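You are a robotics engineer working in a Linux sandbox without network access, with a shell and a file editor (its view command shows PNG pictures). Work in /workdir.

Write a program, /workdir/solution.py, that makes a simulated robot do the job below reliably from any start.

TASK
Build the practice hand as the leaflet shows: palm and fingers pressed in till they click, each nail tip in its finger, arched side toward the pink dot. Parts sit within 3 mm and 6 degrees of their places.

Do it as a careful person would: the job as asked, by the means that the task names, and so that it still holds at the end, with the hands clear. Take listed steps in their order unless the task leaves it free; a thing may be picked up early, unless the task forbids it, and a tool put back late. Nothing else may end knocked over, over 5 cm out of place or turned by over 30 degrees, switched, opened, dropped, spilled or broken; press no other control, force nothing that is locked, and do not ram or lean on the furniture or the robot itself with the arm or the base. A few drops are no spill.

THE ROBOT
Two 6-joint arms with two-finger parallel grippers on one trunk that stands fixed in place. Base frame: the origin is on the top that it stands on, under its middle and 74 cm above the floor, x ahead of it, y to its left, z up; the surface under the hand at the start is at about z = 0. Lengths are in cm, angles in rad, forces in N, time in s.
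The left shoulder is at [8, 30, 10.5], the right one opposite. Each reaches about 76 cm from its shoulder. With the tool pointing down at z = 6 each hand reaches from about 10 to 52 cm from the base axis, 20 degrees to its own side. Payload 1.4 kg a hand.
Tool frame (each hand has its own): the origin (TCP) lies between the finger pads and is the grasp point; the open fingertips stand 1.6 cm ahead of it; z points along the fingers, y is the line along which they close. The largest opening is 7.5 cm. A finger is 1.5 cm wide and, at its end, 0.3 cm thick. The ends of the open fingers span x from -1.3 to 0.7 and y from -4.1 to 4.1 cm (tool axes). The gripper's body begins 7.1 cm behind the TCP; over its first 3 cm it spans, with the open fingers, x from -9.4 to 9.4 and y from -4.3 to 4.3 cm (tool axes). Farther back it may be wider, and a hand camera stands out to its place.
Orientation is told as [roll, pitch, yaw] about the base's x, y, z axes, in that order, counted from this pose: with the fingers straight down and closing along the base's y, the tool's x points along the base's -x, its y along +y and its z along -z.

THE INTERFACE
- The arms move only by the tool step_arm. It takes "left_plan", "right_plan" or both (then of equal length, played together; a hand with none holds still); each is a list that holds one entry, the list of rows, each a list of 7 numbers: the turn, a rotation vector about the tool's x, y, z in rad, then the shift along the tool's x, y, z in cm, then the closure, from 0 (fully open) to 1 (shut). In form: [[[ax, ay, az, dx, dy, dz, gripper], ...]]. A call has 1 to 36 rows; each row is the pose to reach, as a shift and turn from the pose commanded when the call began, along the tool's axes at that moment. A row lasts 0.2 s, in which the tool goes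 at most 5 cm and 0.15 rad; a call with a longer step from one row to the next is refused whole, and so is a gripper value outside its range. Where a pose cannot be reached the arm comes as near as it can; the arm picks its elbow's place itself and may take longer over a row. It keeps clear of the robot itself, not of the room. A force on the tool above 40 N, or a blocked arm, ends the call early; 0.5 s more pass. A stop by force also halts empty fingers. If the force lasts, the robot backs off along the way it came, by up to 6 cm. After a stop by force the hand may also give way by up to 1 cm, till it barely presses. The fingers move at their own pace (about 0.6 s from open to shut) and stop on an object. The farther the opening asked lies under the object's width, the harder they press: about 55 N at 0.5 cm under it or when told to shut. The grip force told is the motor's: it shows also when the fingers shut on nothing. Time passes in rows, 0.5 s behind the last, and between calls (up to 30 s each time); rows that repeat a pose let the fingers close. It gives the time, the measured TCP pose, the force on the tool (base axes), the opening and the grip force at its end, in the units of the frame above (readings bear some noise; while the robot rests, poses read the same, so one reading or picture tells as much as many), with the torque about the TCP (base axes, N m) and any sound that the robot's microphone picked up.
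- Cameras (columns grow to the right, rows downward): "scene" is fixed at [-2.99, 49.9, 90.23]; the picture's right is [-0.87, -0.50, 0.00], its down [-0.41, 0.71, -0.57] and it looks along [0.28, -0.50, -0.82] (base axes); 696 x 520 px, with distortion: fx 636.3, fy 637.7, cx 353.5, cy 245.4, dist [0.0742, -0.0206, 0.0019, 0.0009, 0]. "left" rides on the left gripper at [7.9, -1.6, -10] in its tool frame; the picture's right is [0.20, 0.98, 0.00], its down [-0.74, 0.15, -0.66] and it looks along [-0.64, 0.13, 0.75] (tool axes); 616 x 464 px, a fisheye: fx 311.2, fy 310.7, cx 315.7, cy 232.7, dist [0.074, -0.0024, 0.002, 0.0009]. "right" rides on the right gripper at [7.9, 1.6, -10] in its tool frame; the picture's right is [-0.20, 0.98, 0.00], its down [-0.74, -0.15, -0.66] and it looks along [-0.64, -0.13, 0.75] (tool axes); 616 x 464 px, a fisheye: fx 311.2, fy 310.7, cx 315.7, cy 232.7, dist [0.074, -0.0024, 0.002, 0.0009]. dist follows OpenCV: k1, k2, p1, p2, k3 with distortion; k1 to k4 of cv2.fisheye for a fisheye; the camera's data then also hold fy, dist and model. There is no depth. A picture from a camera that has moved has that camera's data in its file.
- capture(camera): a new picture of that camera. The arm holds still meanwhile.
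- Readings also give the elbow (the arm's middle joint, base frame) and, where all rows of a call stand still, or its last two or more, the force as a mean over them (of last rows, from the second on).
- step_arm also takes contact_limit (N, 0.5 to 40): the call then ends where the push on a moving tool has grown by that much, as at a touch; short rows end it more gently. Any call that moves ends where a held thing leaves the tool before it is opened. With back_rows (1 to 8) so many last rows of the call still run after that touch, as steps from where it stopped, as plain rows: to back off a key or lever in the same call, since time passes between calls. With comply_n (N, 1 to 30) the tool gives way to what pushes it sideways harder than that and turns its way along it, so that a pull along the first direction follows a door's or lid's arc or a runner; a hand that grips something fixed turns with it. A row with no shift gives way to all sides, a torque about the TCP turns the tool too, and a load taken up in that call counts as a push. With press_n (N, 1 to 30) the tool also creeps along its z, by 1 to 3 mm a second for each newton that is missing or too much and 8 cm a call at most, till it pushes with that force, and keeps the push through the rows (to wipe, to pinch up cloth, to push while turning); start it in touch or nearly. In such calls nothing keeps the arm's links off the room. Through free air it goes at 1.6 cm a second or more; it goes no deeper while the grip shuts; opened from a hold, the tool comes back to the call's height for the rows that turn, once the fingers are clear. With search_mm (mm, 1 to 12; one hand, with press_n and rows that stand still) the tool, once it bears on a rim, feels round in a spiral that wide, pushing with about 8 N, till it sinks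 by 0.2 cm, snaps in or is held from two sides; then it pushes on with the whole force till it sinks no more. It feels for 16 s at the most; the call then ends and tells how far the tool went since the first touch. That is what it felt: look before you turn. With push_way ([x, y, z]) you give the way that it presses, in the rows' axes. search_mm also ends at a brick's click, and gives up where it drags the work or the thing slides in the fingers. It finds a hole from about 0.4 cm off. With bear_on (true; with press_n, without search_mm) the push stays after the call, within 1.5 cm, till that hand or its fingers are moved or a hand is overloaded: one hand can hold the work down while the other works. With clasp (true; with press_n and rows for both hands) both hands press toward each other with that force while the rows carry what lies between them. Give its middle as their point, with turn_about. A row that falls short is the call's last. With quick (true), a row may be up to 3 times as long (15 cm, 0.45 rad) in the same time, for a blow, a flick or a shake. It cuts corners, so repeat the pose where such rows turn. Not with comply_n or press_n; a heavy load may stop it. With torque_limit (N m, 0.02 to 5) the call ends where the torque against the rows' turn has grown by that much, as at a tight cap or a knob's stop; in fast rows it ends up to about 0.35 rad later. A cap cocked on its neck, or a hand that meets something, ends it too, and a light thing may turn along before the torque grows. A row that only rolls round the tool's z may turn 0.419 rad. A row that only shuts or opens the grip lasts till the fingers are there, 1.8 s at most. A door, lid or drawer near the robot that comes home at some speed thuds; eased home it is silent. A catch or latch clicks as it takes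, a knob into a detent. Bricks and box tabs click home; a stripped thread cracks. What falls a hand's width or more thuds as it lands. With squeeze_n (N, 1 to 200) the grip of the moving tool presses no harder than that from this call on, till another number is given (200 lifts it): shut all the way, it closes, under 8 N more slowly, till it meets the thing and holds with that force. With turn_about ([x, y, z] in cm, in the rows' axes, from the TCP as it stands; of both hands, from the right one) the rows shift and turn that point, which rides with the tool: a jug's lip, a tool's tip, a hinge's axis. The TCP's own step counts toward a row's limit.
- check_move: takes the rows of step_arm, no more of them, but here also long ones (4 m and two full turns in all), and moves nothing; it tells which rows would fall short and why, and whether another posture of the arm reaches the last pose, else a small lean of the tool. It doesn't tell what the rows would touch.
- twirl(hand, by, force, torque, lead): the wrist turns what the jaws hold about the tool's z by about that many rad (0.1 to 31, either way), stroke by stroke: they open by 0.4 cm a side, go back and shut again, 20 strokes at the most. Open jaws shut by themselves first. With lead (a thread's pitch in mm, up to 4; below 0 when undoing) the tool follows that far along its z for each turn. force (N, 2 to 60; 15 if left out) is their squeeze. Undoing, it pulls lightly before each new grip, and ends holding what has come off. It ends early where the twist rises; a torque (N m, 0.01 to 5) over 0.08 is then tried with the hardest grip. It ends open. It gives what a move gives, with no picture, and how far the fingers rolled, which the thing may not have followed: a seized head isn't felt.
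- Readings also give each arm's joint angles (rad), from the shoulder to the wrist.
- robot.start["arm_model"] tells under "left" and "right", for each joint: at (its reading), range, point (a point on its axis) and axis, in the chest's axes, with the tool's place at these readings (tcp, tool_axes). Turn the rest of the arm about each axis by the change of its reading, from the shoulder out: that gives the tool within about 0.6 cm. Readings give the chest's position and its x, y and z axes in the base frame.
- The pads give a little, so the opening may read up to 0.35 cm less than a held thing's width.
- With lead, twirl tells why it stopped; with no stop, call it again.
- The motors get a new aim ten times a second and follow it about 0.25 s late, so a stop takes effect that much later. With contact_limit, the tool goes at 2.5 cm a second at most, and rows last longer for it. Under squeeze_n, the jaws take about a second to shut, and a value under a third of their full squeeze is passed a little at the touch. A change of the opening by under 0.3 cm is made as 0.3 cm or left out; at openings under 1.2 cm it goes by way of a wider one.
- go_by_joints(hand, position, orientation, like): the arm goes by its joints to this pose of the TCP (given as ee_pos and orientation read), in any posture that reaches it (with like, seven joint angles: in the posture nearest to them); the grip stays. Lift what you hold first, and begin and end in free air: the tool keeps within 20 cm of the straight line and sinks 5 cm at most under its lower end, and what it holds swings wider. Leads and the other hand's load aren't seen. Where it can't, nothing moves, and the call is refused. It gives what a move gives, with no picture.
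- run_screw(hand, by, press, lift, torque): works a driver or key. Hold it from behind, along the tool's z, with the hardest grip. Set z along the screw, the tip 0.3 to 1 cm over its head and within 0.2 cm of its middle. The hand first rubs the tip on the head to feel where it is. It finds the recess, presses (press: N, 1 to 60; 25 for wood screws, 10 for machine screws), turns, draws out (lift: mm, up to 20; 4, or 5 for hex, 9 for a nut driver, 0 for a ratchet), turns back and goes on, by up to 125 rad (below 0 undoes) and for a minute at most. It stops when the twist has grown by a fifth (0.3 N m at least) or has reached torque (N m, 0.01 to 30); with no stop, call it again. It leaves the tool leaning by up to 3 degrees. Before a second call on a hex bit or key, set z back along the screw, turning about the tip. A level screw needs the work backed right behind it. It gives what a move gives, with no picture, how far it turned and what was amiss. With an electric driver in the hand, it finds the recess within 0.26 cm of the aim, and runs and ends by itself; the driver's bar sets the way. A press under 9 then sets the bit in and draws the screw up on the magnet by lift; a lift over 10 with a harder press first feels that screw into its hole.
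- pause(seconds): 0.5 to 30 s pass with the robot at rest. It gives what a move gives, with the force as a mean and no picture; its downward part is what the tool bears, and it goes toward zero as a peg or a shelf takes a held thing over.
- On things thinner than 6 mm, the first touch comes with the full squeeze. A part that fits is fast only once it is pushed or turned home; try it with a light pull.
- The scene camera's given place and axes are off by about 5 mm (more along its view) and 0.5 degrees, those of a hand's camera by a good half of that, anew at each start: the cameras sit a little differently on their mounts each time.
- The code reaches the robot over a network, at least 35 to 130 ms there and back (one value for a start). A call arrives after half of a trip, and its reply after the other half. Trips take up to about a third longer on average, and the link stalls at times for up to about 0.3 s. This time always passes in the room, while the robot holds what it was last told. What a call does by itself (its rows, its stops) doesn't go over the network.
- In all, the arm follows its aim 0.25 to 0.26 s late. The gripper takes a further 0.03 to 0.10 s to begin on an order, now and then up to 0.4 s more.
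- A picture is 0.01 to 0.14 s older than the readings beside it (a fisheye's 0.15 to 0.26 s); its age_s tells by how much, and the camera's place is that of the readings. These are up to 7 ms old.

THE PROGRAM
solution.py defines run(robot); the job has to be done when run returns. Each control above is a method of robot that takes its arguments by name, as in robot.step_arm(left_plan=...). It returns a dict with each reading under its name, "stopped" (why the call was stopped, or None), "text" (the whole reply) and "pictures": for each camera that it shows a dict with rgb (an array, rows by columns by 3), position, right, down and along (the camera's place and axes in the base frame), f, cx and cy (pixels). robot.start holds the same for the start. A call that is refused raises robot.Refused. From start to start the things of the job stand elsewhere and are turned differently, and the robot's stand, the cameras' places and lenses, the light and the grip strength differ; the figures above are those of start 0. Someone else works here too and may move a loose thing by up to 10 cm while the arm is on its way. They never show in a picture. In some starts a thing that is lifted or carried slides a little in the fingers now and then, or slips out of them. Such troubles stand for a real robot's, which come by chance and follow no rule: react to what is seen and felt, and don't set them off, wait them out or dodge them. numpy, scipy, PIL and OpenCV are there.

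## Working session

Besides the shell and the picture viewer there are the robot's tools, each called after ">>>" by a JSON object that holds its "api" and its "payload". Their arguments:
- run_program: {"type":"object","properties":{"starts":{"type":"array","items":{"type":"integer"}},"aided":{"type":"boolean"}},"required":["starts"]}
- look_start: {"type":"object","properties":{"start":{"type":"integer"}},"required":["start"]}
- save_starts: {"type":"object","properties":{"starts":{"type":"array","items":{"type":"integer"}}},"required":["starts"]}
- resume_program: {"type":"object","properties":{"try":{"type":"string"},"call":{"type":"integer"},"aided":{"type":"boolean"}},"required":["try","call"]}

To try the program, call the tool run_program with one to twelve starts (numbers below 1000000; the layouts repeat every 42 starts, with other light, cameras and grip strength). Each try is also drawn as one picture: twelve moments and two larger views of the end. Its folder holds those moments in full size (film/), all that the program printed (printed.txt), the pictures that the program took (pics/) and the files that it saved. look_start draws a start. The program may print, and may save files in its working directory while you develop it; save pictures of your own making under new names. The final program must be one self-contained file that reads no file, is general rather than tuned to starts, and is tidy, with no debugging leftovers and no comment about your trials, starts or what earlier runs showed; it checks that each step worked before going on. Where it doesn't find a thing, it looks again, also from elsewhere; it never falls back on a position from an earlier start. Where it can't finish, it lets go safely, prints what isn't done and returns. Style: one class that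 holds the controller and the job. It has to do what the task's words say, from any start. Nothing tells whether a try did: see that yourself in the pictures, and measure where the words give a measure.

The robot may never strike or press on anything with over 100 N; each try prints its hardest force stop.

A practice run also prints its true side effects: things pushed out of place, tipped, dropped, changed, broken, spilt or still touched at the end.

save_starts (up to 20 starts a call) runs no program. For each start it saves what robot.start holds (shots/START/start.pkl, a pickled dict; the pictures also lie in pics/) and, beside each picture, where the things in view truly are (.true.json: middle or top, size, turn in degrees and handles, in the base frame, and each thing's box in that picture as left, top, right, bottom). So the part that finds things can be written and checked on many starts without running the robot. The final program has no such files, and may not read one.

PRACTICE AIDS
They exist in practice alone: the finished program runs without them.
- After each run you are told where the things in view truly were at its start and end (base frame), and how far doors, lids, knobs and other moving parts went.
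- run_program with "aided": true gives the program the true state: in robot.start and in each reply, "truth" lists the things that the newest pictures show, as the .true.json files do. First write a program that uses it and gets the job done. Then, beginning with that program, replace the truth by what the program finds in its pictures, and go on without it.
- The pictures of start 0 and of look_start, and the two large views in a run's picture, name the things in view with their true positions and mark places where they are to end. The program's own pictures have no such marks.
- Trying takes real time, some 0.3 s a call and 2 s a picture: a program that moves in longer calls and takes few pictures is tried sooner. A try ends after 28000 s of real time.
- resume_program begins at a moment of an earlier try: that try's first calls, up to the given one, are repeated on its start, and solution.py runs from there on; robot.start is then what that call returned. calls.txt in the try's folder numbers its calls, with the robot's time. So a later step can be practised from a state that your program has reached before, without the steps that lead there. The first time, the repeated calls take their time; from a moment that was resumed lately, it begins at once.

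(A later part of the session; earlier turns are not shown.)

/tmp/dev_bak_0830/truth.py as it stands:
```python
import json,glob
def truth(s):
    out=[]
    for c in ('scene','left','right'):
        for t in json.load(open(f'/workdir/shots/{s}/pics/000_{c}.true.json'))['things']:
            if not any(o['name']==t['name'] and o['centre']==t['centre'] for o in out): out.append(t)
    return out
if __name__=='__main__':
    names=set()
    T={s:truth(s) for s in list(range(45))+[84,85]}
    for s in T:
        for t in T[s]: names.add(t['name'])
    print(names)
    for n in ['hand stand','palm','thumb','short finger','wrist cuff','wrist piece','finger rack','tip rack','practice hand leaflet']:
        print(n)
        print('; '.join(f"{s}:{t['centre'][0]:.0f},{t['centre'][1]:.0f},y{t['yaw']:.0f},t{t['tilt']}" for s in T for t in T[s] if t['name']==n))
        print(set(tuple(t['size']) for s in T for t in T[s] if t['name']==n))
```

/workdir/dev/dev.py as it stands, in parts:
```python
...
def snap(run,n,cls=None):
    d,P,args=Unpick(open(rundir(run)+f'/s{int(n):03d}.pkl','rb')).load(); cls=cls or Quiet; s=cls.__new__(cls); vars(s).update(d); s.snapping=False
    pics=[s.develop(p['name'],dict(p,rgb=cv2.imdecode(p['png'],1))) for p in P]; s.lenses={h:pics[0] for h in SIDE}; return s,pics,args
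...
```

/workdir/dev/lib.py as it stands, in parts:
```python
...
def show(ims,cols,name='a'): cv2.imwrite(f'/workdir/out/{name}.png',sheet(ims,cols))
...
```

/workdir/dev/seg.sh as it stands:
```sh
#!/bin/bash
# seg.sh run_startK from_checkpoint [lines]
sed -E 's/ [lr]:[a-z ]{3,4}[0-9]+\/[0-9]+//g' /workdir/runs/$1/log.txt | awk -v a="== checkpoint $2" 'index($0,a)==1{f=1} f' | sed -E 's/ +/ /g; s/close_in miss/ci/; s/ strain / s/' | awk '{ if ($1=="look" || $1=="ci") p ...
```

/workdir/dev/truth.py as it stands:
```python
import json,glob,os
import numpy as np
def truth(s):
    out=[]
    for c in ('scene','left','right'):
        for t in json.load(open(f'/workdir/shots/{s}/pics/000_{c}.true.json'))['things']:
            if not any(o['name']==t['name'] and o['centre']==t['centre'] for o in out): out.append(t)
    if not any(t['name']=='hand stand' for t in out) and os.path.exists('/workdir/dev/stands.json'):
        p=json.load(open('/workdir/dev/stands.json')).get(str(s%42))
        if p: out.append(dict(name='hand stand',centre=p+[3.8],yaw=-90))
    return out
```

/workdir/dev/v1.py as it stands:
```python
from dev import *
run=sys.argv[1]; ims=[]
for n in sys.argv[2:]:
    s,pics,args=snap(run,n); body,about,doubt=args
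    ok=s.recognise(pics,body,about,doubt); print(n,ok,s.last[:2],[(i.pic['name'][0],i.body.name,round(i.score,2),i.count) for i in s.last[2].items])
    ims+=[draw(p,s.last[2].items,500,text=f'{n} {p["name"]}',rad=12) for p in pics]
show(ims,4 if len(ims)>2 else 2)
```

View /workdir/out/a.png

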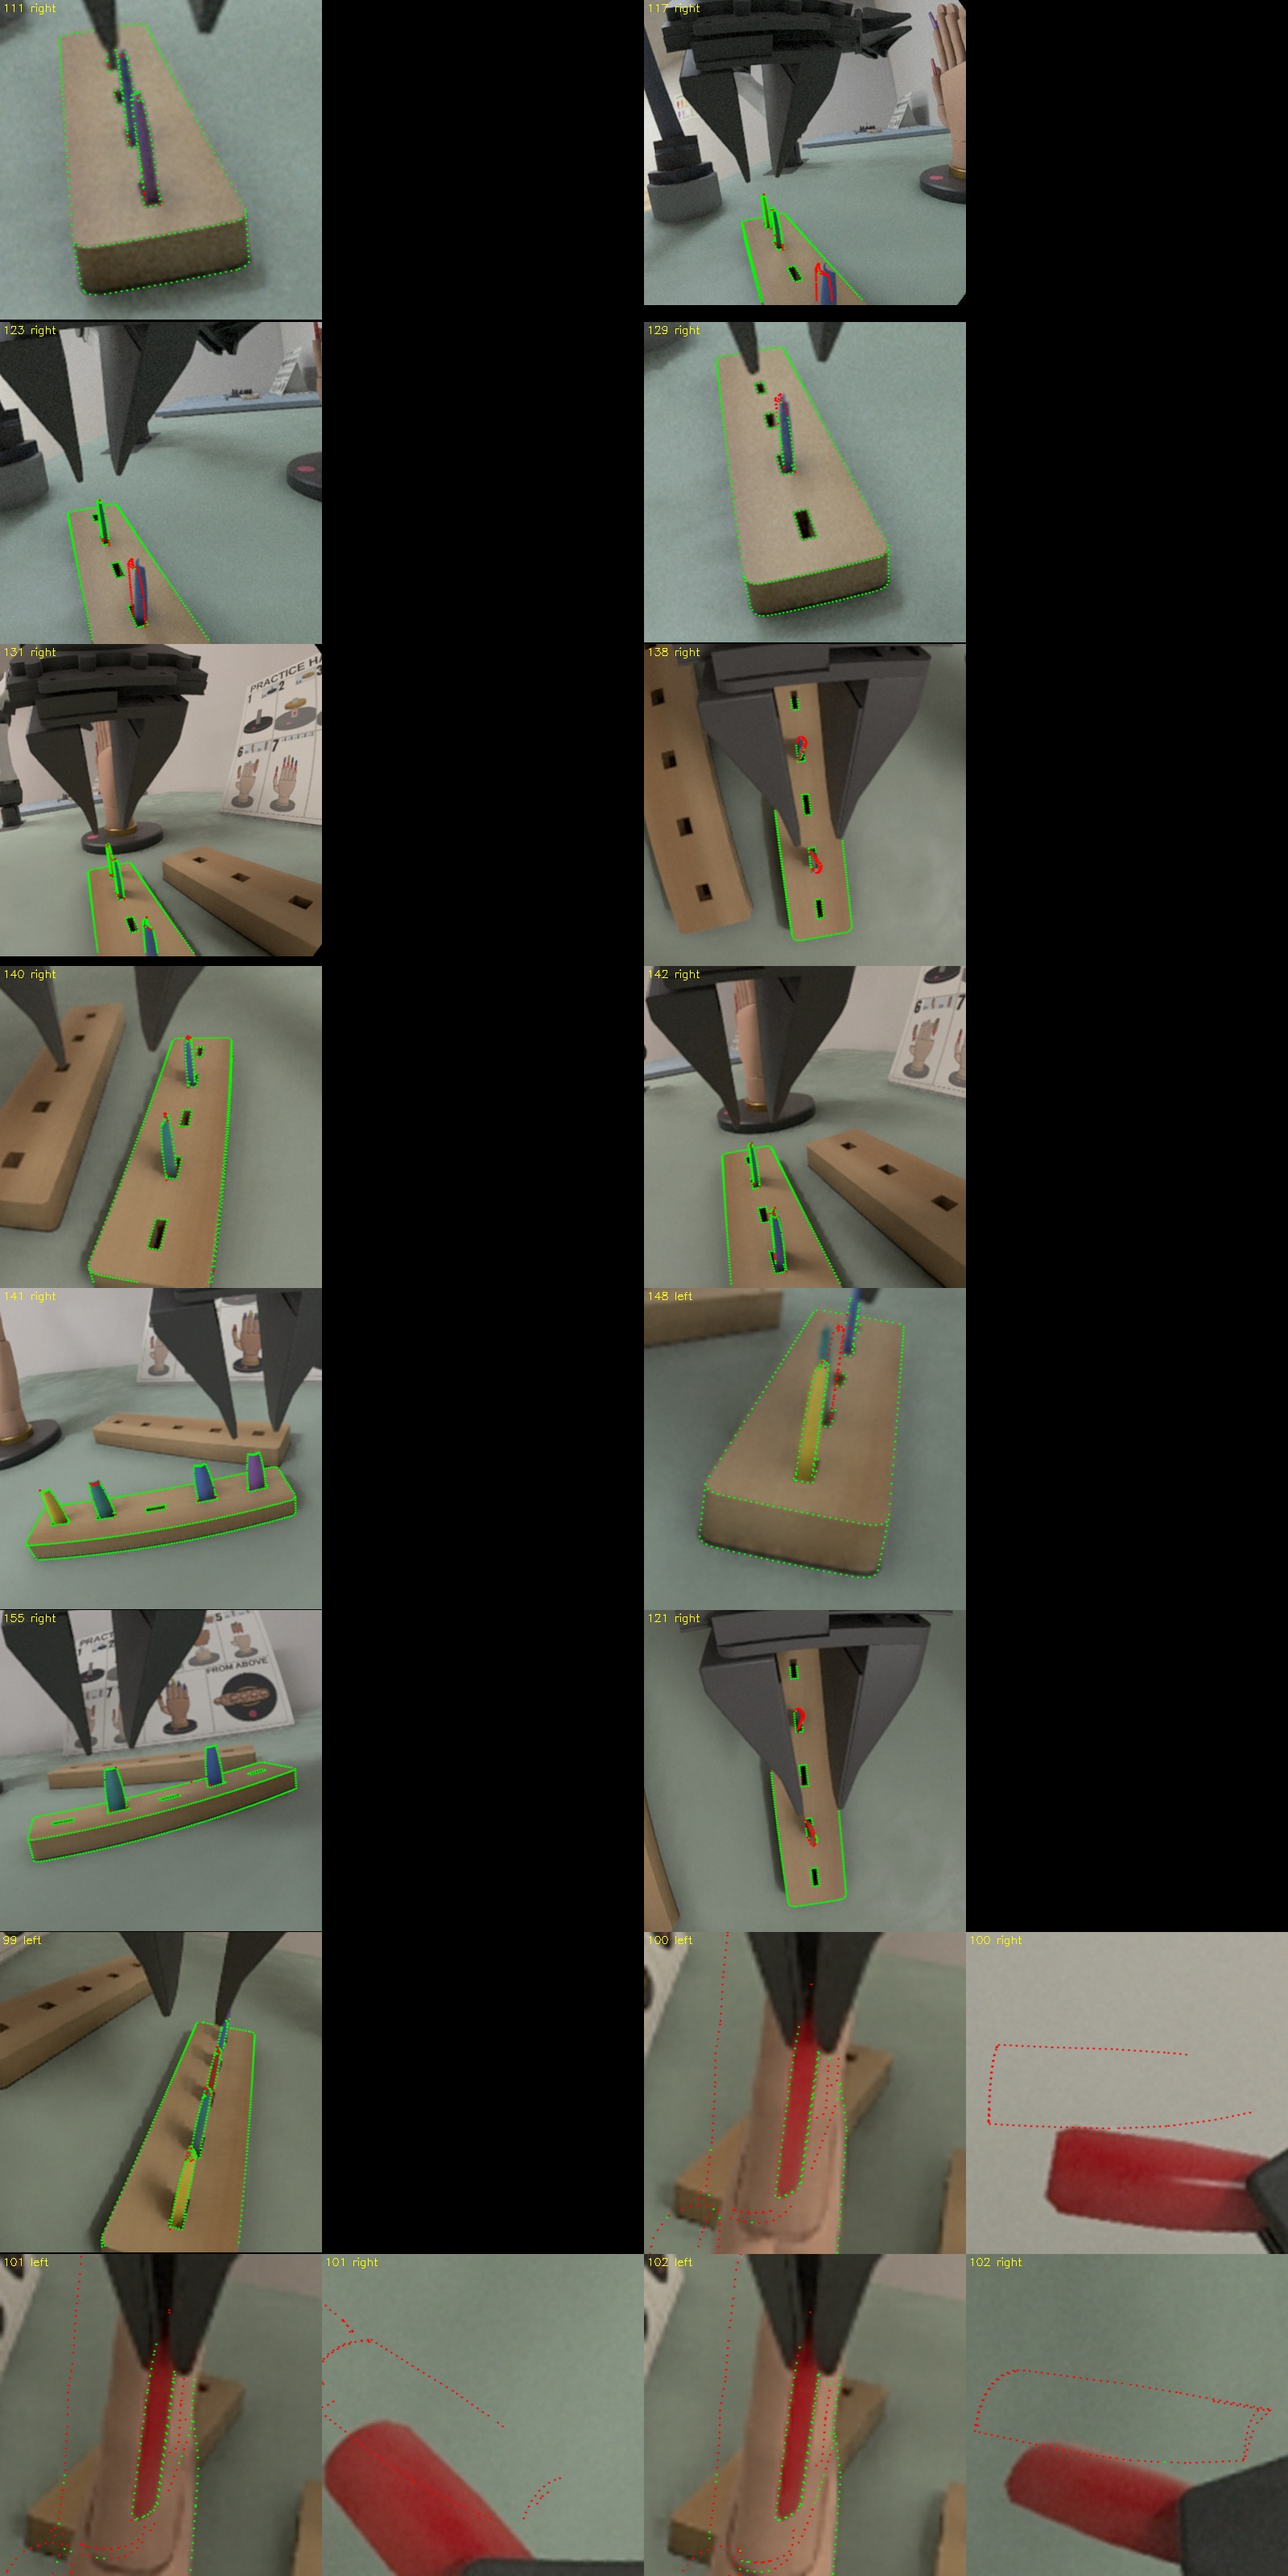

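```bash
cd /workdir/dev; awk '/== checkpoint ring/{f=1} f' ../runs/034_start93/log.txt | cut -c1-230 | grep -v close_in | head -48; python - <<'E'
from truth import truth
for t in truth(9):
    if 'stand' in t['name'] or 'rack' in t['name']: print(t['name'],t['centre'],t['yaw'])
E
```

```text
== checkpoint ring finger: call 341 t=628
      search 73 thumb+2.4/81,2.4/81 short+1.6/41,1.6/41
      look 74 thumb q0.81 try0 strain 1 l:thum84/148
pick thumb right 5.7 tool z [-0.411 -0.837  0.362] y [ 0.879 -0.259  0.4  ]
      look 75 thumb q0.74 try0 strain 0 r:thum78/109
   grasp width 1.6 1.8
      look 76 thumb q0.75 try0 strain 4 r:thum79/104
held inf 4.4
      look 77 thumb q0.69 try0 strain 0 r:thum73/106
      look 78 thumb q0.72 try0 strain 2 l:thum76/133 r:thum71/101
   grasp width 1.72 1.8
      look 79 thumb q0.74 try0 strain 3 l:thum72/158 r:thum81/97
held 0.7 False
      look 80 thumb q0.70 try0 strain 17 l:stan76/90 l:cuff77/79 l:wris82/44 l:palm74/194 l:inde73/83 l:midd81/31 l:thum66/166 r:stan81/135 r:cuff71/132 r:wris82/118 r:palm65/131 r:inde81/110 r:thum76/185
      look 81 thumb q0.73 try0 strain 27 l:stan77/116 l:cuff75/84 l:wris78/48 l:palm73/181 l:inde79/49 l:thum72/165 r:stan83/136 r:cuff71/140 r:wris82/113 r:palm66/123 r:inde77/110 r:thum79/123
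   peck 0 miss (  0.3   0.8   0.2| 0.3 -0.4 -0.1) off (  0.6   0.0   4.2| 0.2 -0.2 -0.2)
      look 82 thumb q0.69 try0 strain 18 l:stan75/112 l:cuff73/86 l:wris80/50 l:palm72/167 l:inde81/41 l:thum67/154 r:stan82/136 r:cuff71/140 r:wris83/120 r:palm66/122 r:inde78/110 r:thum77/91
   peck 1 miss (  0.1   0.6   0.9|-0.0  0.0  0.0) off (  0.1   0.3  -5.5| 0.0 -0.0  0.0)
      look 83 thumb q0.69 try0 strain 21 l:stan76/114 l:cuff77/87 l:wris78/54 l:palm70/144 l:inde80/42 l:thum67/151 r:stan83/136 r:cuff72/140 r:wris83/119 r:palm67/115 r:inde77/113 r:thum77/81
   down (  0.2   0.3   1.2| 0.2 -0.0 -0.1)
   press 10 c 0.32 [-0.691  0.21   0.896] []
   press 15 c 0.32 [-0.027  1.059  1.009] []
      ! 405 step_arm None {'heard': 'snap'}
   press 19 c 0.32 [-0.651  0.759 -0.251] ['snap']
      look 84 thumb q0.74 try0 strain 12 l:stan76/102 l:cuff76/76 l:wris80/43 l:palm73/122 l:inde75/115 l:midd79/32 l:thum73/136 r:stan82/136 r:cuff72/141 r:wris83/120 r:palm66/115 r:inde81/110 r:thum77/216
   released ( -0.0   0.1  -0.1|-0.1 -0.1 -0.0) ['snap']
== checkpoint thumb: call 410 t=774
      search 85 short+2.5/81,2.4/81
      look 86 short  q0.81 try0 strain 4 r:shor84/184
   roll [-6, -25, -24, -18, -25, -22, -6]
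pick short finger left 5.6 tool z [0.259 0.966 0.   ] y [ 0.966 -0.259  0.   ]
      look 87 short  q0.75 try0 strain 7 l:shor77/197
   roll [-31, -35, -29, -26, -35, -30, -3]
   grasp width 1.68 1.8
      look 88 short  q0.71 try0 strain 1 l:shor73/214
   roll [-34, -27, -35]
held inf 4.4
      look 89 short  q0.72 try0 strain 4 l:shor74/213
      look 90 short  q0.72 try0 strain 7 r:shor77/124 l:shor71/214
   grasp width 1.72 1.8
      look 91 short  q0.75 try0 strain 4 r:shor75/163 l:shor79/113
held 1.1 False
      look 92 short  q0.76 try0 strain 8 r:stan84/42 r:palm74/188 r:ring67/41 r:shor74/164 l:stan80/142 l:cuff79/96 l:wris71/82 l:palm69/148 l:midd79/122 l:ring75/241 l:shor81/141
      look 93 short  q0.72 try0 strain 11 r:stan84/46 r:palm75/187 r:midd81/40 r:ring62/22 r:shor72/157 l:stan80/141 l:cuff77/96 l:wris68/81 l:palm69/140 l:midd80/119 l:ring71/241 l:shor75/132
   peck 0 miss ( -0.7   0.0   0.0|-0.3  0.1 -0.0) off ( -0.9   0.0   3.9|-0.6  0.3 -0.3)
      look 94 short  q0.72 try5 strain 11 r:stan85/50 r:wris63/17 r:palm74/185 r:midd79/42 r:ring63/35 r:shor71/144 l:stan81/141 l:cuff81/97 l:wris64/81 l:palm68/139 l:midd81/119 l:ring69/242 l:shor76/129
   peck 1 miss (  0.0  -0.3   5.5| 0.7  0.4  0.1) off (  0.2  -0.1  -0.9| 0.4 -0.2 -9.1)
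   wriggle 1 (  0.5   1.1  -0.9| 0.1 -0.3 -7.1)
finger rack [30.2, -25.3, 0.9] -98.0
tip rack [19.5, -16.7, 0.7] -89.0
hand stand [26, 0, 3.8] -90
```

```bash
cd /workdir/dev; awk '/== checkpoint ring/{f=1} f' ../runs/034_start93/log.txt | cut -c1-230 | grep -v close_in | sed -n 49,82p; python v1.py 034_start93 96 100 101
```

```text
   wriggle -1 (  0.7   0.3  -4.9| 0.2 -0.5 -11.8)
      look 95 short  q0.72 try0 strain 8 r:stan84/55 r:wris64/40 r:palm72/183 r:midd80/33 r:ring74/56 r:shor71/129 l:stan81/142 l:cuff80/96 l:wris67/81 l:palm68/124 l:midd79/118 l:ring75/243 l:shor76/112
   down (  0.2  -0.1   1.4| 0.3  0.7 -12.2)
   square (  3.1   5.4   1.6| 0.1 -0.0 -2.9)
   square (  4.0   7.7   1.5| 0.0 -0.5 -1.2)
   press 10 c 0.35 [ 0.793 -0.458  1.208] []
   press 15 c 0.35 [ 0.932 -0.596  1.085] []
   press 19 c 0.35 [-0.047  0.106  1.118] []
      ! 474 step_arm None {'heard': 'snap'}
   press 23 c 0.35 [ 0.39  -0.279 -0.228] ['snap']
      look 96 short  q0.70 try6 strain 125 r:stan74/64 r:cuff75/19 r:wris63/31 r:palm54/139 r:midd76/43 r:ring75/60 r:shor71/129 l:stan66/143 l:cuff76/97 l:wris68/83 l:palm52/137 l:midd75/140 l:ring75/225 l:shor71/182
   released (  0.1   2.3   0.3|-0.4 -0.5 -5.6) ['snap']
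== checkpoint short finger: call 479 t=930
      look 97 tip ra q0.84 try2 strain 39 r:tip 86/377 r:yell79/41 r:teal74/48 r:red 76/65 r:blue76/70 r:purp77/58
      look 98 red na q0.70 try0 strain 5 r:tip 85/377 r:yell79/40 r:teal77/48 r:red 77/63 r:blue77/70 r:purp78/57
pick red nail left 1.1 tool z [ 0.574  0.    -0.819] y [0. 1. 0.]
      look 99 tip ra q0.82 try1 strain 31 l:tip 84/193 l:yell73/68 l:teal72/55 l:red 75/40 l:blue83/23
   grasp width 0.16 0.32
held 1.0 False
      look 100 red na q0.32 try34 strain 20 l:stan44/32 l:palm56/57 l:inde6/53 l:thum18/91 l:red 80/75 r:stan71/29 r:palm4/90 r:thum9/256 r:red 0/108
red nail: the red nail doesn't show in the jaws
held 2.5 False
      look 101 red na q0.32 try34 strain 53 l:stan55/56 l:cuff60/59 l:wris80/32 l:palm45/135 l:inde6/58 l:thum19/130 l:red 79/76 r:stan52/159 r:cuff55/96 r:wris72/69 r:palm20/190 r:inde3/65 r:midd8/36 r:thum16/186 r:red 0/107
red nail: the red nail doesn't show in the jaws
held 4.0 False
      look 102 red na q0.27 try34 strain 118 l:stan58/70 l:cuff70/69 l:wris81/31 l:palm47/133 l:inde12/54 l:thum7/128 l:red 77/70 r:stan65/158 r:cuff58/97 r:wris83/45 r:palm54/171 r:inde10/87 r:midd13/33 r:thum68/199 r:red 2/134
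red nail: the red nail doesn't show in the jaws
      search 103 red n+2.1/73,2.1/73
      search 104 red n+2.2/77,2.2/77
      look 105 red na q0.77 try0 strain 2 l:red 83/82
pick red nail left 6.4 tool z [0. 1. 0.] y [1. 0. 0.]
      look 106 red na q0.68 try0 strain 13 l:red 74/77
      ! 535 step_arm stopped in row 2 (left hand): the force on the tool passed its limit at 40 N (the readings are from after the stop); the commanded pose is now the measured one {'stopped in row 2 (left hand)': 'the force on th
   grasp width 0.23 1.2
96 True (np.float64(0.6964595040491113), 6) [('r', 'stand', np.float64(0.74), 64), ('r', 'cuff', np.float64(0.75), 19), ('r', 'wrist piece', np.float64(0.63), 31), ('r', 'palm', np.float64(0.54), 139), ('r', 'index finger', 0.0, 0), ('r', 'middle finger', np.float64(0.76), 43), ('r', 'ring finger', np.float64(0.75), 60), ('r', 'thumb', 0.0, 0), ('r', 'short finger', np.float64(0.71), 129), ('l', 'stand', np.float64(0.66), 143), ('l', 'cuff', np.float64(0.76), 97), ('l', 'wrist piece', np.float64(0.68), 83), ('l', 'palm', np.float64(0.52), 137), ('l', 'middle finger', np.float64(0.75), 140), ('l', 'ring finger', np.float64(0.75), 225), ('l', 'short finger', np.float64(0.71), 182)]
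100 False (np.float64(0.31761848342861193), 6) [('l', 'stand', np.float64(0.44), 32), ('l', 'cuff', 0.0, 0), ('l', 'wrist piece', 0.0, 0), ('l', 'palm', np.float64(0.56), 57), ('l', 'index finger', np.float64(0.06), 53), ('l', 'middle finger', 0.0, 0), ('l', 'ring finger', np.float64(0.07), 10), ('l', 'thumb', np.float64(0.18), 91), ('l', 'short finger', np.float64(0.19), 5), ('l', 'red nail', np.float64(0.8), 75), ('r', 'stand', np.float64(0.71), 29), ('r', 'cuff', 0.0, 0), ('r', 'wrist piece', np.float64(0.04), 10), ('r', 'palm', np.float64(0.04), 90), ('r', 'thumb', np.float64(0.09), 256), ('r', 'red nail', np.float64(0.0), 108)]
101 False (np.float64(0.3165953211737794), 6) [('l', 'stand', np.float64(0.55), 56), ('l', 'cuff', np.float64(0.6), 59), ('l', 'wrist piece', np.float64(0.8), 32), ('l', 'palm', np.float64(0.45), 135), ('l', 'index finger', np.float64(0.06), 58), ('l', 'middle finger', 0.0, 0), ('l', 'ring finger', np.float64(0.05), 13), ('l', 'thumb', np.float64(0.19), 130), ('l', 'short finger', np.float64(0.58), 7), ('l', 'red nail', np.float64(0.79), 76), ('r', 'stand', np.float64(0.52), 159), ('r', 'cuff', np.float64(0.55), 96), ('r', 'wrist piece', np.float64(0.72), 69), ('r', 'palm', np.float64(0.2), 190), ('r', 'index finger', np.float64(0.03), 65), ('r', 'middle finger', np.float64(0.08), 36), ('r', 'thumb', np.float64(0.16), 186), ('r', 'red nail', np.float64(0.0), 107)]
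```

View /workdir/out/a.png

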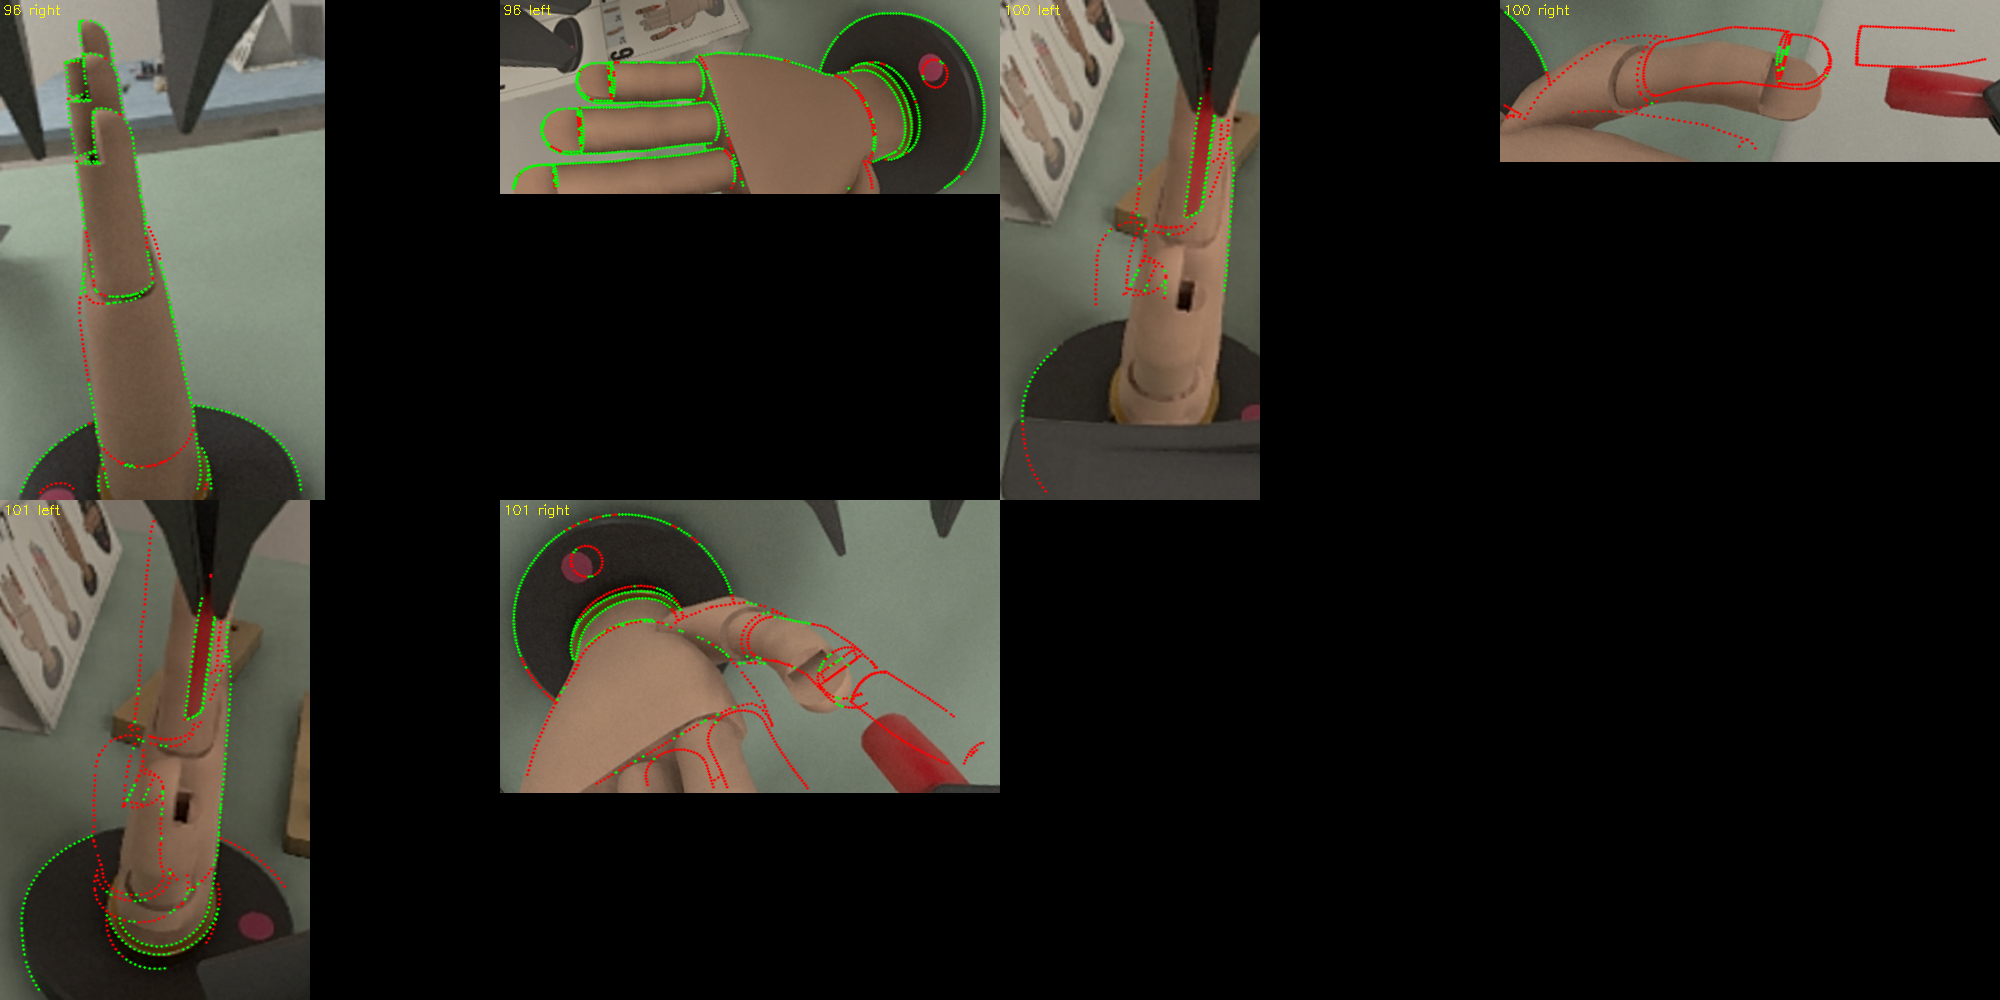

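```bash
cd /workdir/dev; cat yw.py; python yw.py 033; python yw.py 034; grep -c square ../runs/034*/log.txt | cut -d/ -f3,4 | tr '\n' ' '
```

```text
import re,glob,sys
for f in sorted(glob.glob(f'/workdir/runs/{sys.argv[1]}_*/log.txt')):
    out=[];d=r=p=None;w=0
    for l in open(f):
        g=lambda: re.findall(r'-?\d+\.\d',l.split('(')[-1])[5]
        if l.startswith('   down'): d=g()
        if l.startswith('   peck'): p=g()
        if l.startswith('   wriggle'): w+=1
        if l.startswith('   released'): r=g()
        if l.startswith('== checkpoint') and d: out.append(f"{l.split()[2][:3]} {'w'*(w>0)}{p}/{d}/{r}"); w=0
    print(f.split('start')[1].split('/')[0],' | '.join(out[2:]))
11 pal -0.1/-0.2/-0.1 | ind 0.0/-0.4/-0.9 | mid 0.1/-0.0/-1.2 | rin 0.3/0.2/-0.3 | thu w-0.2/2.6/2.7 | sho -0.0/-0.2/-0.3 | red 0.5/0.8/-0.9 | pur -0.1/0.0/-1.4 | yel 0.0/0.5/0.0 | tea 0.2/0.6/-0.3 | blu 0.5/0.7/0.5
14 pal -0.2/0.0/0.3 | ind -0.6/-0.8/1.3 | mid -0.3/-0.2/-0.6 | rin -0.1/0.1/-4.8 | thu -0.4/-0.1/-0.0 | sho -0.2/-0.2/-0.9 | red -0.1/-0.1/0.7 | pur 0.4/0.5/0.1 | yel 0.4/0.6/-0.2 | tea 1.0/1.7/2.3 | blu 0.3/0.5/-0.5
36 pal -0.1/-0.1/0.1 | ind 0.2/0.1/0.4 | mid 0.1/0.1/-6.7 | rin 0.4/0.4/-5.2 | thu 0.2/0.5/1.3 | sho 0.4/0.8/-0.8 | red -0.5/-0.9/-0.8 | pur -0.2/-1.0/-0.6 | yel 0.2/0.1/-0.7 | tea 0.7/1.1/-0.2 | blu 0.2/0.1/-0.4
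43 pal 0.0/0.0/-0.0 | ind 0.2/0.3/-1.0 | mid -0.2/-0.2/-0.1 | rin -0.2/-0.3/-1.2 | thu 0.2/0.7/2.3 | sho 0.1/0.3/3.5 | red -0.6/-0.6/-0.9 | pur 0.1/0.2/0.0 | yel 0.2/0.1/-0.5 | tea -0.0/0.1/0.1 | blu 0.3/0.7/-0.1
46 pal 0.2/-0.0/0.1 | ind w-0.5/2.3/3.6 | mid w0.1/-2.6/-2.4 | rin 0.3/-0.0/-4.3 | thu w0.7/3.6/3.8 | sho w0.2/0.0/-0.0 | red -1.8/-2.6/-2.5 | pur w-0.2/2.4/1.6 | yel 0.2/0.4/-1.2 | tea 0.2/0.5/-0.2 | blu 0.4/1.4/-0.9
47 pal -0.6/-0.5/0.7 | ind -0.4/-0.9/2.2 | mid -0.0/-0.0/-0.8 | rin 0.3/0.2/0.3 | thu -0.2/-0.2/4.2 | sho -0.2/-0.5/-1.7 | red -0.6/-0.6/0.1 | pur 0.2/0.5/1.6 | yel -0.1/-0.2/1.1 | tea 0.1/0.4/0.6 | blu 0.5/0.7/2.2
49 pal w0.0/2.4/2.7 | ind -0.0/-0.3/1.7 | mid -0.2/-0.1/-0.5 | rin w-0.1/2.3/2.2 | thu 0.2/0.3/1.3 | sho 0.1/0.2/0.1 | red 0.0/-0.0/0.5 | pur 0.4/0.6/0.2 | yel 0.0/0.2/0.6 | tea 0.5/1.1/0.7 | blu 0.7/1.1/1.0
55 pal 0.1/0.1/0.6 | ind -0.0/-0.5/0.5 | mid 0.1/0.1/-0.3 | rin 0.3/0.4/-0.1 | thu 0.3/0.5/2.0 | sho -0.1/0.1/0.8 | red -0.0/-0.2/-0.0 | pur 0.2/0.4/-0.2 | yel -0.1/-0.3/-0.6 | tea 0.7/1.3/0.1 | blu w-0.2/2.7/0.4
100 pal -0.1/-0.1/-0.4 | ind 0.2/0.4/1.7 | mid -0.0/0.1/0.4 | rin 0.4/0.5/0.5 | thu 0.3/0.5/0.5 | sho 0.3/0.6/0.6 | red -0.5/-0.4/0.2 | pur 0.7/1.1/-1.0 | yel 1.2/1.6/0.6 | tea 0.3/0.7/0.2 | blu 0.6/0.9/2.3
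101 pal 0.1/0.0/-0.3 | ind 0.5/0.5/-0.3 | mid 0.4/0.2/-1.8 | rin 0.5/0.4/0.3 | thu 0.0/0.0/1.2 | sho w0.3/-2.2/-0.2 | red 0.1/0.1/0.1 | pur -0.3/-0.3/-0.1 | yel 0.0/0.2/0.1 | tea -0.0/1.1/-1.1 | blu -0.3/-0.9/-0.0
102 pal 0.2/0.3/0.5 | ind w0.0/-2.4/0.1 | mid -0.1/-0.5/-0.3 | rin 0.0/0.0/-3.4 | thu -0.3/-0.4/1.4 | sho 0.1/0.1/0.1 | red -0.4/-0.6/-0.0 | pur 0.2/0.3/-2.9 | yel 0.6/0.8/-0.9 | tea 0.3/3.4/-1.1 | blu w-0.7/3.2/0.7
104 pal 0.2/0.3/0.3 | ind -0.1/-0.1/-0.5 | mid 0.1/0.2/-0.1 | rin w0.3/3.2/-5.0 | thu 0.1/0.2/1.4 | sho -0.1/-0.8/-0.7 | red 0.4/1.0/1.7 | pur 0.1/0.3/-0.6 | yel 0.3/0.5/-0.2 | tea 0.5/0.2/-0.6 | blu 0.3/0.5/-0.7
86 
87 pal -0.1/-0.1/0.1 | ind -0.3/-0.2/-0.9 | mid -0.0/-0.1/0.3 | rin 0.0/0.2/-9.0 | thu 0.1/0.0/3.0 | sho -0.0/-0.1/-8.1 | red -0.4/-0.7/-1.6 | pur 0.4/0.3/-0.8 | yel 0.3/0.5/-1.2 | tea 0.2/0.4/-0.0
90 pal -0.2/-0.1/-0.4 | ind -0.4/-0.4/-0.8 | mid 0.5/0.4/1.1 | rin -0.0/0.2/0.4 | thu -0.1/-0.2/0.4 | sho 5.0/4.9/0.7 | red -0.6/-1.0/-0.7 | pur -0.1/-0.3/0.6 | yel 0.3/0.6/-0.3 | tea 0.3/0.8/-0.0 | blu 0.2/0.5/-0.4
92 
93 pal w-0.1/2.3/0.5 | ind -0.3/-0.2/-1.1 | mid -0.1/-0.1/-0.0 | rin 0.0/0.1/-0.9 | thu 0.0/-0.1/-0.0 | sho w-9.1/-12.2/-5.6
94 pal 0.1/-0.1/-0.3 | ind 0.4/0.6/-0.4 | mid 0.3/0.1/-1.8 | rin 0.4/0.5/-0.8 | thu -0.0/0.2/1.4 | sho w-0.1/2.7/-0.3 | red w-0.6/2.0/0.1 | pur -0.3/-0.6/-1.7 | yel -0.2/-0.2/0.5 | tea 0.1/0.1/0.8 | blu 0.0/-0.3/-0.1
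96 pal 0.0/0.1/0.4 | ind w-0.0/2.7/-0.6 | mid -0.0/0.0/0.9 | rin w-0.2/2.8/-11.2 | thu w-0.2/2.1/0.4 | sho -0.1/-0.0/-6.1 | red -0.0/0.0/1.4 | pur 0.0/0.2/-1.2 | yel 2.2/1.9/-0.8 | tea 0.2/0.3/-0.3 | blu 0.4/0.8/-0.7
99 pal 0.1/0.1/0.1 | ind -0.2/-0.8/0.8 | mid -0.1/0.1/-0.6 | rin -0.2/-0.0/-0.0 | thu w0.3/4.9/0.7 | sho w-0.2/-12.5/-0.2 | red -0.9/-0.6/-0.1 | pur 0.3/0.3/-1.4 | yel 0.1/0.4/1.1 | tea 0.2/0.3/-0.2 | blu 0.4/0.7/2.0
034_start100/log.txt:2 034_start101/log.txt:2 034_start102/log.txt:3 034_start104/log.txt:1 034_start86/log.txt:0 034_start87/log.txt:1 034_start90/log.txt:3 034_start92/log.txt:0 034_start93/log.txt:3 034_start94/log.txt:2 034_start96/log.txt:4 034_start99/log.txt:2 
```

```bash
cd /workdir/dev; W=330 ./seg.sh 034_start86 wrist 30;  W=330 ./seg.sh 034_start92 wrist 16
```

```text
== checkpoint wrist piece: call 163 t=317
 search 41 palm+2.5/79,2.5/79
 look 42 palm q0.79 try0 s9;pick palm left 3.5 tool z [ 0.335 -0.94 -0.068] y [0.199 0. 0.98 ]
 look 43 palm q0.80 try0 s3; ci 2.2 [-0.918 3.766 1.511]; ci 2.2 [-0.617 -0.672 -1.33 ]; ! 176 step_arm None {'left hand out of reach, approached as far as the arm can': "row 2 (row 2: the arm would meet the robot's body; short by 0.5 cm and 0.017 rad)"}
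 ci 0 [ -0.063 -0.536 -22.783]; ! 179 step_arm None {'left hand out of reach, approached as far as the arm can': "row 2 (row 2: the arm would meet the robot's body; short by 0.4 cm and 0.017 rad)"}
 ci 0 [ 0.029 -0.524 -22.748]; ! 182 step_arm None {'left hand out of reach, approached as far as the arm can': "row 15 (row 15: the arm would meet the robot's body; short by 0.6 cm and 0.0 rad)"}
 ci 0 [ -1.034 1.309 -16.415]; ! 185 step_arm None {'left hand out of reach, approached as far as the arm can': "row 15 (row 15: the arm would meet the robot's body; short by 0.6 cm and 0.0 rad)"}
 ci 0 [ 0.901 1.618 -17.631];palm: the jaws don't get to the palm
pick palm right 3.9 tool z [ 0.17 -0.985 -0.034] y [0.199 0. 0.98 ]
 ! 191 step_arm None {'right hand out of reach, approached as far as the arm can': "row 35 (row 35: the arm would meet the robot's body; short by 0.5 cm and 0.017 rad)"}
palm: the right arm was stopped: None
pick palm left 4.4 tool z [ 0. -1. -0.] y [0.199 0. 0.98 ]
 look 44 palm q0.80 try0 s2; ci 2.2 [ 0.409 2.3 -0.454]; ! 200 step_arm None {'left hand out of reach, approached as far as the arm can': "row 1 (row 1: the arm would meet the robot's body; short by 0.4 cm and 0.0 rad)"}
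 ci 0 [ -0.135 2.23 -22.247]; ! 203 step_arm None {'left hand out of reach, approached as far as the arm can': "row 1 (row 1: the arm would meet the robot's body; short by 0.6 cm and 0.017 rad)"}
 ci 0 [ 0.091 1.87 -22.24 ]; ! 206 step_arm None {'left hand out of reach, approached as far as the arm can': "row 1 (row 1: the arm would meet the robot's body; short by 0.6 cm and 0.017 rad)"}
 ci 0 [ 0.091 1.87 -22.24 ]; ! 209 step_arm None {'left hand out of reach, approached as far as the arm can': "row 1 (row 1: the arm would meet the robot's body; short by 0.7 cm and 0.017 rad)"}
 ci 0 [ 0.091 1.87 -22.24 ];palm: the jaws don't get to the palm
pick palm left 4.5 tool z [ 0.63 -0.766 -0.128] y [0.199 0. 0.98 ]
 look 45 palm q0.79 try0 s1; ci 2.2 [-1.493 1.104 0.572]; ! 218 step_arm None {'left hand out of reach, approached as far as the arm can': "row 18 (row 18: the arm would meet the robot's body; short by 0.5 cm and 0.0 rad)"}
 ci 0 [ 1.127 2.027 -4.173]; ! 221 step_arm None {'left hand out of reach, approached as far as the arm can': "row 17 (row 17: the arm would meet the robot's body; short by 0.5 cm and 0.0 rad)"}
 ci 0 [-1.886 0.633 -6.333]; ! 224 step_arm None {'left hand out of reach, approached as far as the arm can': "row 15 (row 15: the arm would meet the robot's body; short by 0.3 cm and 0.0 rad)"}
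 ci 0 [ 0.535 0.259 -11.194]; ! 227 step_arm None {'left hand out of reach, approached as far as the arm can': "row 16 (row 16: the arm would meet the robot's body; short by 0.6 cm and 0.0 rad)"}
 ci 0 [-0.617 0.172 -9.21 ];palm: the jaws don't get to the palm
pick palm right 5.7 tool z [ 0.17 -0.985 -0.034] y [0.199 0. 0.98 ]
 ! 232 step_arm None {'right hand out of reach, approached as far as the arm can': "row 34 (row 34: the arm would meet the robot's body; short by 0.7 cm and 0.017 rad)"}
palm: the right arm was stopped: None
pick palm left 5.9 tool z [ 0. -1. -0.] y [0.199 0. 0.98 ]
 ! 236 step_arm None {'left hand out of reach, approached as far as the arm can': "row 31 (row 31: the arm would meet the robot's body; short by 0.3 cm and 0.035 rad)"}
palm: the left arm was stopped: None
pick palm left 6.1 tool z [ 0.63 -0.766 -0.128] y [0.199 0. 0.98 ]
== checkpoint wrist piece: call 210 t=395
 search 49 palm+2.5/77,2.5/77
 look 50 palm q0.77 try0 s1;pick palm left 3.6 tool z [ 0.49 -0.866 -0.099] y [0.199 0. 0.98 ]
 look 51 palm q0.80 try0 s1; ci 2.2 [-1.078 -0.17 -0.802]; ci 0 [ 0.976 0.243 -0.189]; grasp width 6.56 6.55
 look 52 palm q0.80 try0 s14;held inf 3.2
 look 53 palm q0.75 try30 s20; look 54 palm q0.42 try6 s22;palm: the palm isn't where it was
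held 4.1 False
 ! 236 step_arm stopped in row 19 (left hand): the held thing left the tool; the commanded pose is now the measured one {'heard': 'thud', 'stopped in row 19 (left hand)': 'the held thing left the tool; the commanded pose is now the measured one'}
palm: the palm slipped out of the left hand
 search 55 palm-1.1/18,1.1/21 thumb+2.4/100,2.4/74 short+2.4/100,1.8/49
 search 56 palm-1.4/37,1.4/36 thumb+2.4/100,2.3/72 short+2.4/100,1.9/53
 search 57 palm-1.1/22,1.1/20 thumb+2.4/100,2.3/75 short+2.4/100,1.8/50
 search 58 thumb+2.4/100,2.3/72 short+2.4/76,2.4/100
 search 59 thumb+2.4/100 short+2.4/100
 search 60 thumb+2.4/100 short+2.4/100
 search 61 thumb+2.4/100 short+2.4/100
```

```bash
cd /workdir/runs; for r in 03[234]*; do t=$(grep -E "^[a-z ]+: " $r/log.txt | sed -E 's/^([a-z]+)[a-z ]*: (the )?/\1:/; s/(finger|nail|piece) //g' | uniq -c | head -7 | sed -E 's/^ +//; s/^1 //' | cut -c1-42 | tr '\n' '|'); [ -n "$t" ] && echo "$r $t"; done; cd ../dev; for s in 101 102 104; do W=300 ./seg.sh 034_start$s wrist 8 | grep -v "^ *peck\|==" | head -6; echo; done
```

```text
032_start0 short:short doesn't go into its place|short:palm isn't where it was|
032_start1 short:short doesn't go into its place|
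032_start13 5 short:short doesn't go into its place|short:no way to set the short down|2 short:short doesn't go into its place|
032_start19 3 short:jaws don't get to the short finger|
032_start27 5 middle:middle doesn't go into its place|3 short:jaws don't get to the short finger|
032_start4 palm:palm slipped out of the left hand|palm:palm doesn't show in its place|ring:ring doesn't go into its place|2 ring:ring doesn't show in its place|2 ring:ring wasn't found|
032_start5 cuff:cuff wasn't found|cuff:left arm didn't get all the way|wrist:left arm didn't get all the way|thumb:jaws don't get to the thumb|thumb:jaws didn't close on the thumb|3 short:short doesn't go into its place|
032_start7 palm:palm slipped out of the left hand|index:jaws don't get to the index finger|short:jaws don't get to the short finger|
033_start11 teal:teal doesn't show in the jaws|blue:blue doesn't show in the jaws|
033_start14 thumb:jaws don't get to the thumb|7 short:right arm was stopped: None|purple:jaws don't get to the purple nail|
033_start36 wrist:jaws don't get to the wrist piece|
033_start43 purple:purple doesn't show in the jaws|
033_start46 3 cuff:cuff doesn't go into its place|wrist:wrist doesn't go into its place|short:short is turned another way|2 short:short doesn't go into its place|4 short:short is turned another way|purple:purple doesn't go into its place|
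033_start47 short:short is turned another way|
033_start55 palm:no free way for the right arm|
034_start100 palm:no room for the right arm|
034_start101 palm:palm slipped out of the left hand|
034_start102 palm:palm slipped out of the left hand|
034_start104 palm:palm slipped out of the right hand|
034_start86 palm:jaws don't get to the palm|palm:right arm was stopped: None|2 palm:jaws don't get to the palm|palm:right arm was stopped: None|palm:left arm was stopped: None|palm:jaws don't get to the palm|palm:right arm was stopped: None|
034_start87 3 blue:jaws didn't close on the blue nail|3 blue:blue wasn't found|
034_start92 wrist:jaws don't get to the wrist piece|palm:palm isn't where it was|palm:palm slipped out of the left hand|3 palm:palm wasn't found|
034_start93 3 red:red doesn't show in the jaws|5 red:jaws didn't close on the red nail|red:red wasn't found|
034_start96 short:jaws didn't close on the short finge|
034_start99 teal:teal doesn't go into its place|
 search 45 palm+2.6/81,2.5/81
 look 46 palm q0.81 try0 s0;pick palm left 3.6 tool z [ 0.63 -0.766 -0.128] y [-0.199 0. -0.98 ]
 look 47 palm q0.77 try0 s3; ci 2.2 [ 0.135 0.044 -0.95 ]; ci 0 [-0.388 0.075 -0.429]; grasp width 6.03 6.55
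 look 48 palm q0.73 try14 s5;held inf 3.3
 ! 198 step_arm stopped in row 6 (left hand): the held thing left the tool; the commanded pose is now the measured one {'stopped in row 6 (left hand)': 'the held thing left the tool; the commanded pose is now the measured one'}
palm: the palm slipped out of the left hand

 search 40 palm+2.0/62,1.6/44
 look 41 palm q0.79 try0 s3;pick palm left 3.5 tool z [ 0.17 -0.985 -0.034] y [0.199 0. 0.98 ]
 look 42 palm q0.80 try0 s2; ci 2.2 [-0.263 -0.06 -0.255]; ci 0 [-0.696 -0.879 -1.066]; grasp width 6.47 6.55
 look 43 palm q0.78 try0 s1;held inf 3.2
 ! 174 step_arm stopped in row 5 (left hand): the held thing left the tool; the commanded pose is now the measured one {'stopped in row 5 (left hand)': 'the held thing left the tool; the commanded pose is now the measured one'}
palm: the palm slipped out of the left hand

 search 45 palm+2.4/76,2.4/76
 look 46 palm q0.77 try0 s1;pick palm right 3.6 tool z [ 0. -1. -0.] y [0.199 0. 0.98 ]
 look 47 palm q0.78 try0 s2; ci 2.2 [-0.143 1.183 0.312]; ci 0 [ 0.259 0.995 -1.068]; grasp width 6.57 6.55
 ! 198 step_arm stopped in row 7 (right hand): the held thing left the tool; the commanded pose is now the measured one {'stopped in row 7 (right hand)': 'the held thing left the tool; the commanded pose is now the measured one'}
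palm: the palm slipped out of the right hand
 search 48 palm+2.5/76,2.0/60 thumb+2.4/100,1.5/40 short+2.4/100,2.0/74
```

```bash
cd /workdir/dev; cat > q1.py <<'E'
from dev import *
ims=[]
for r,n in (('034_start92',51),('034_start92',52),('034_start92',53),('034_start92',54),('034_start101',47),('034_start101',48),('034_start102',43),('034_start92',55)):
    s,pics,args=snap(r,n); ims+=[p['rgb'][::-1,::-1,::-1].copy() for p in pics]
show(ims,3)
E
python q1.py
```

```text
(no output)
```

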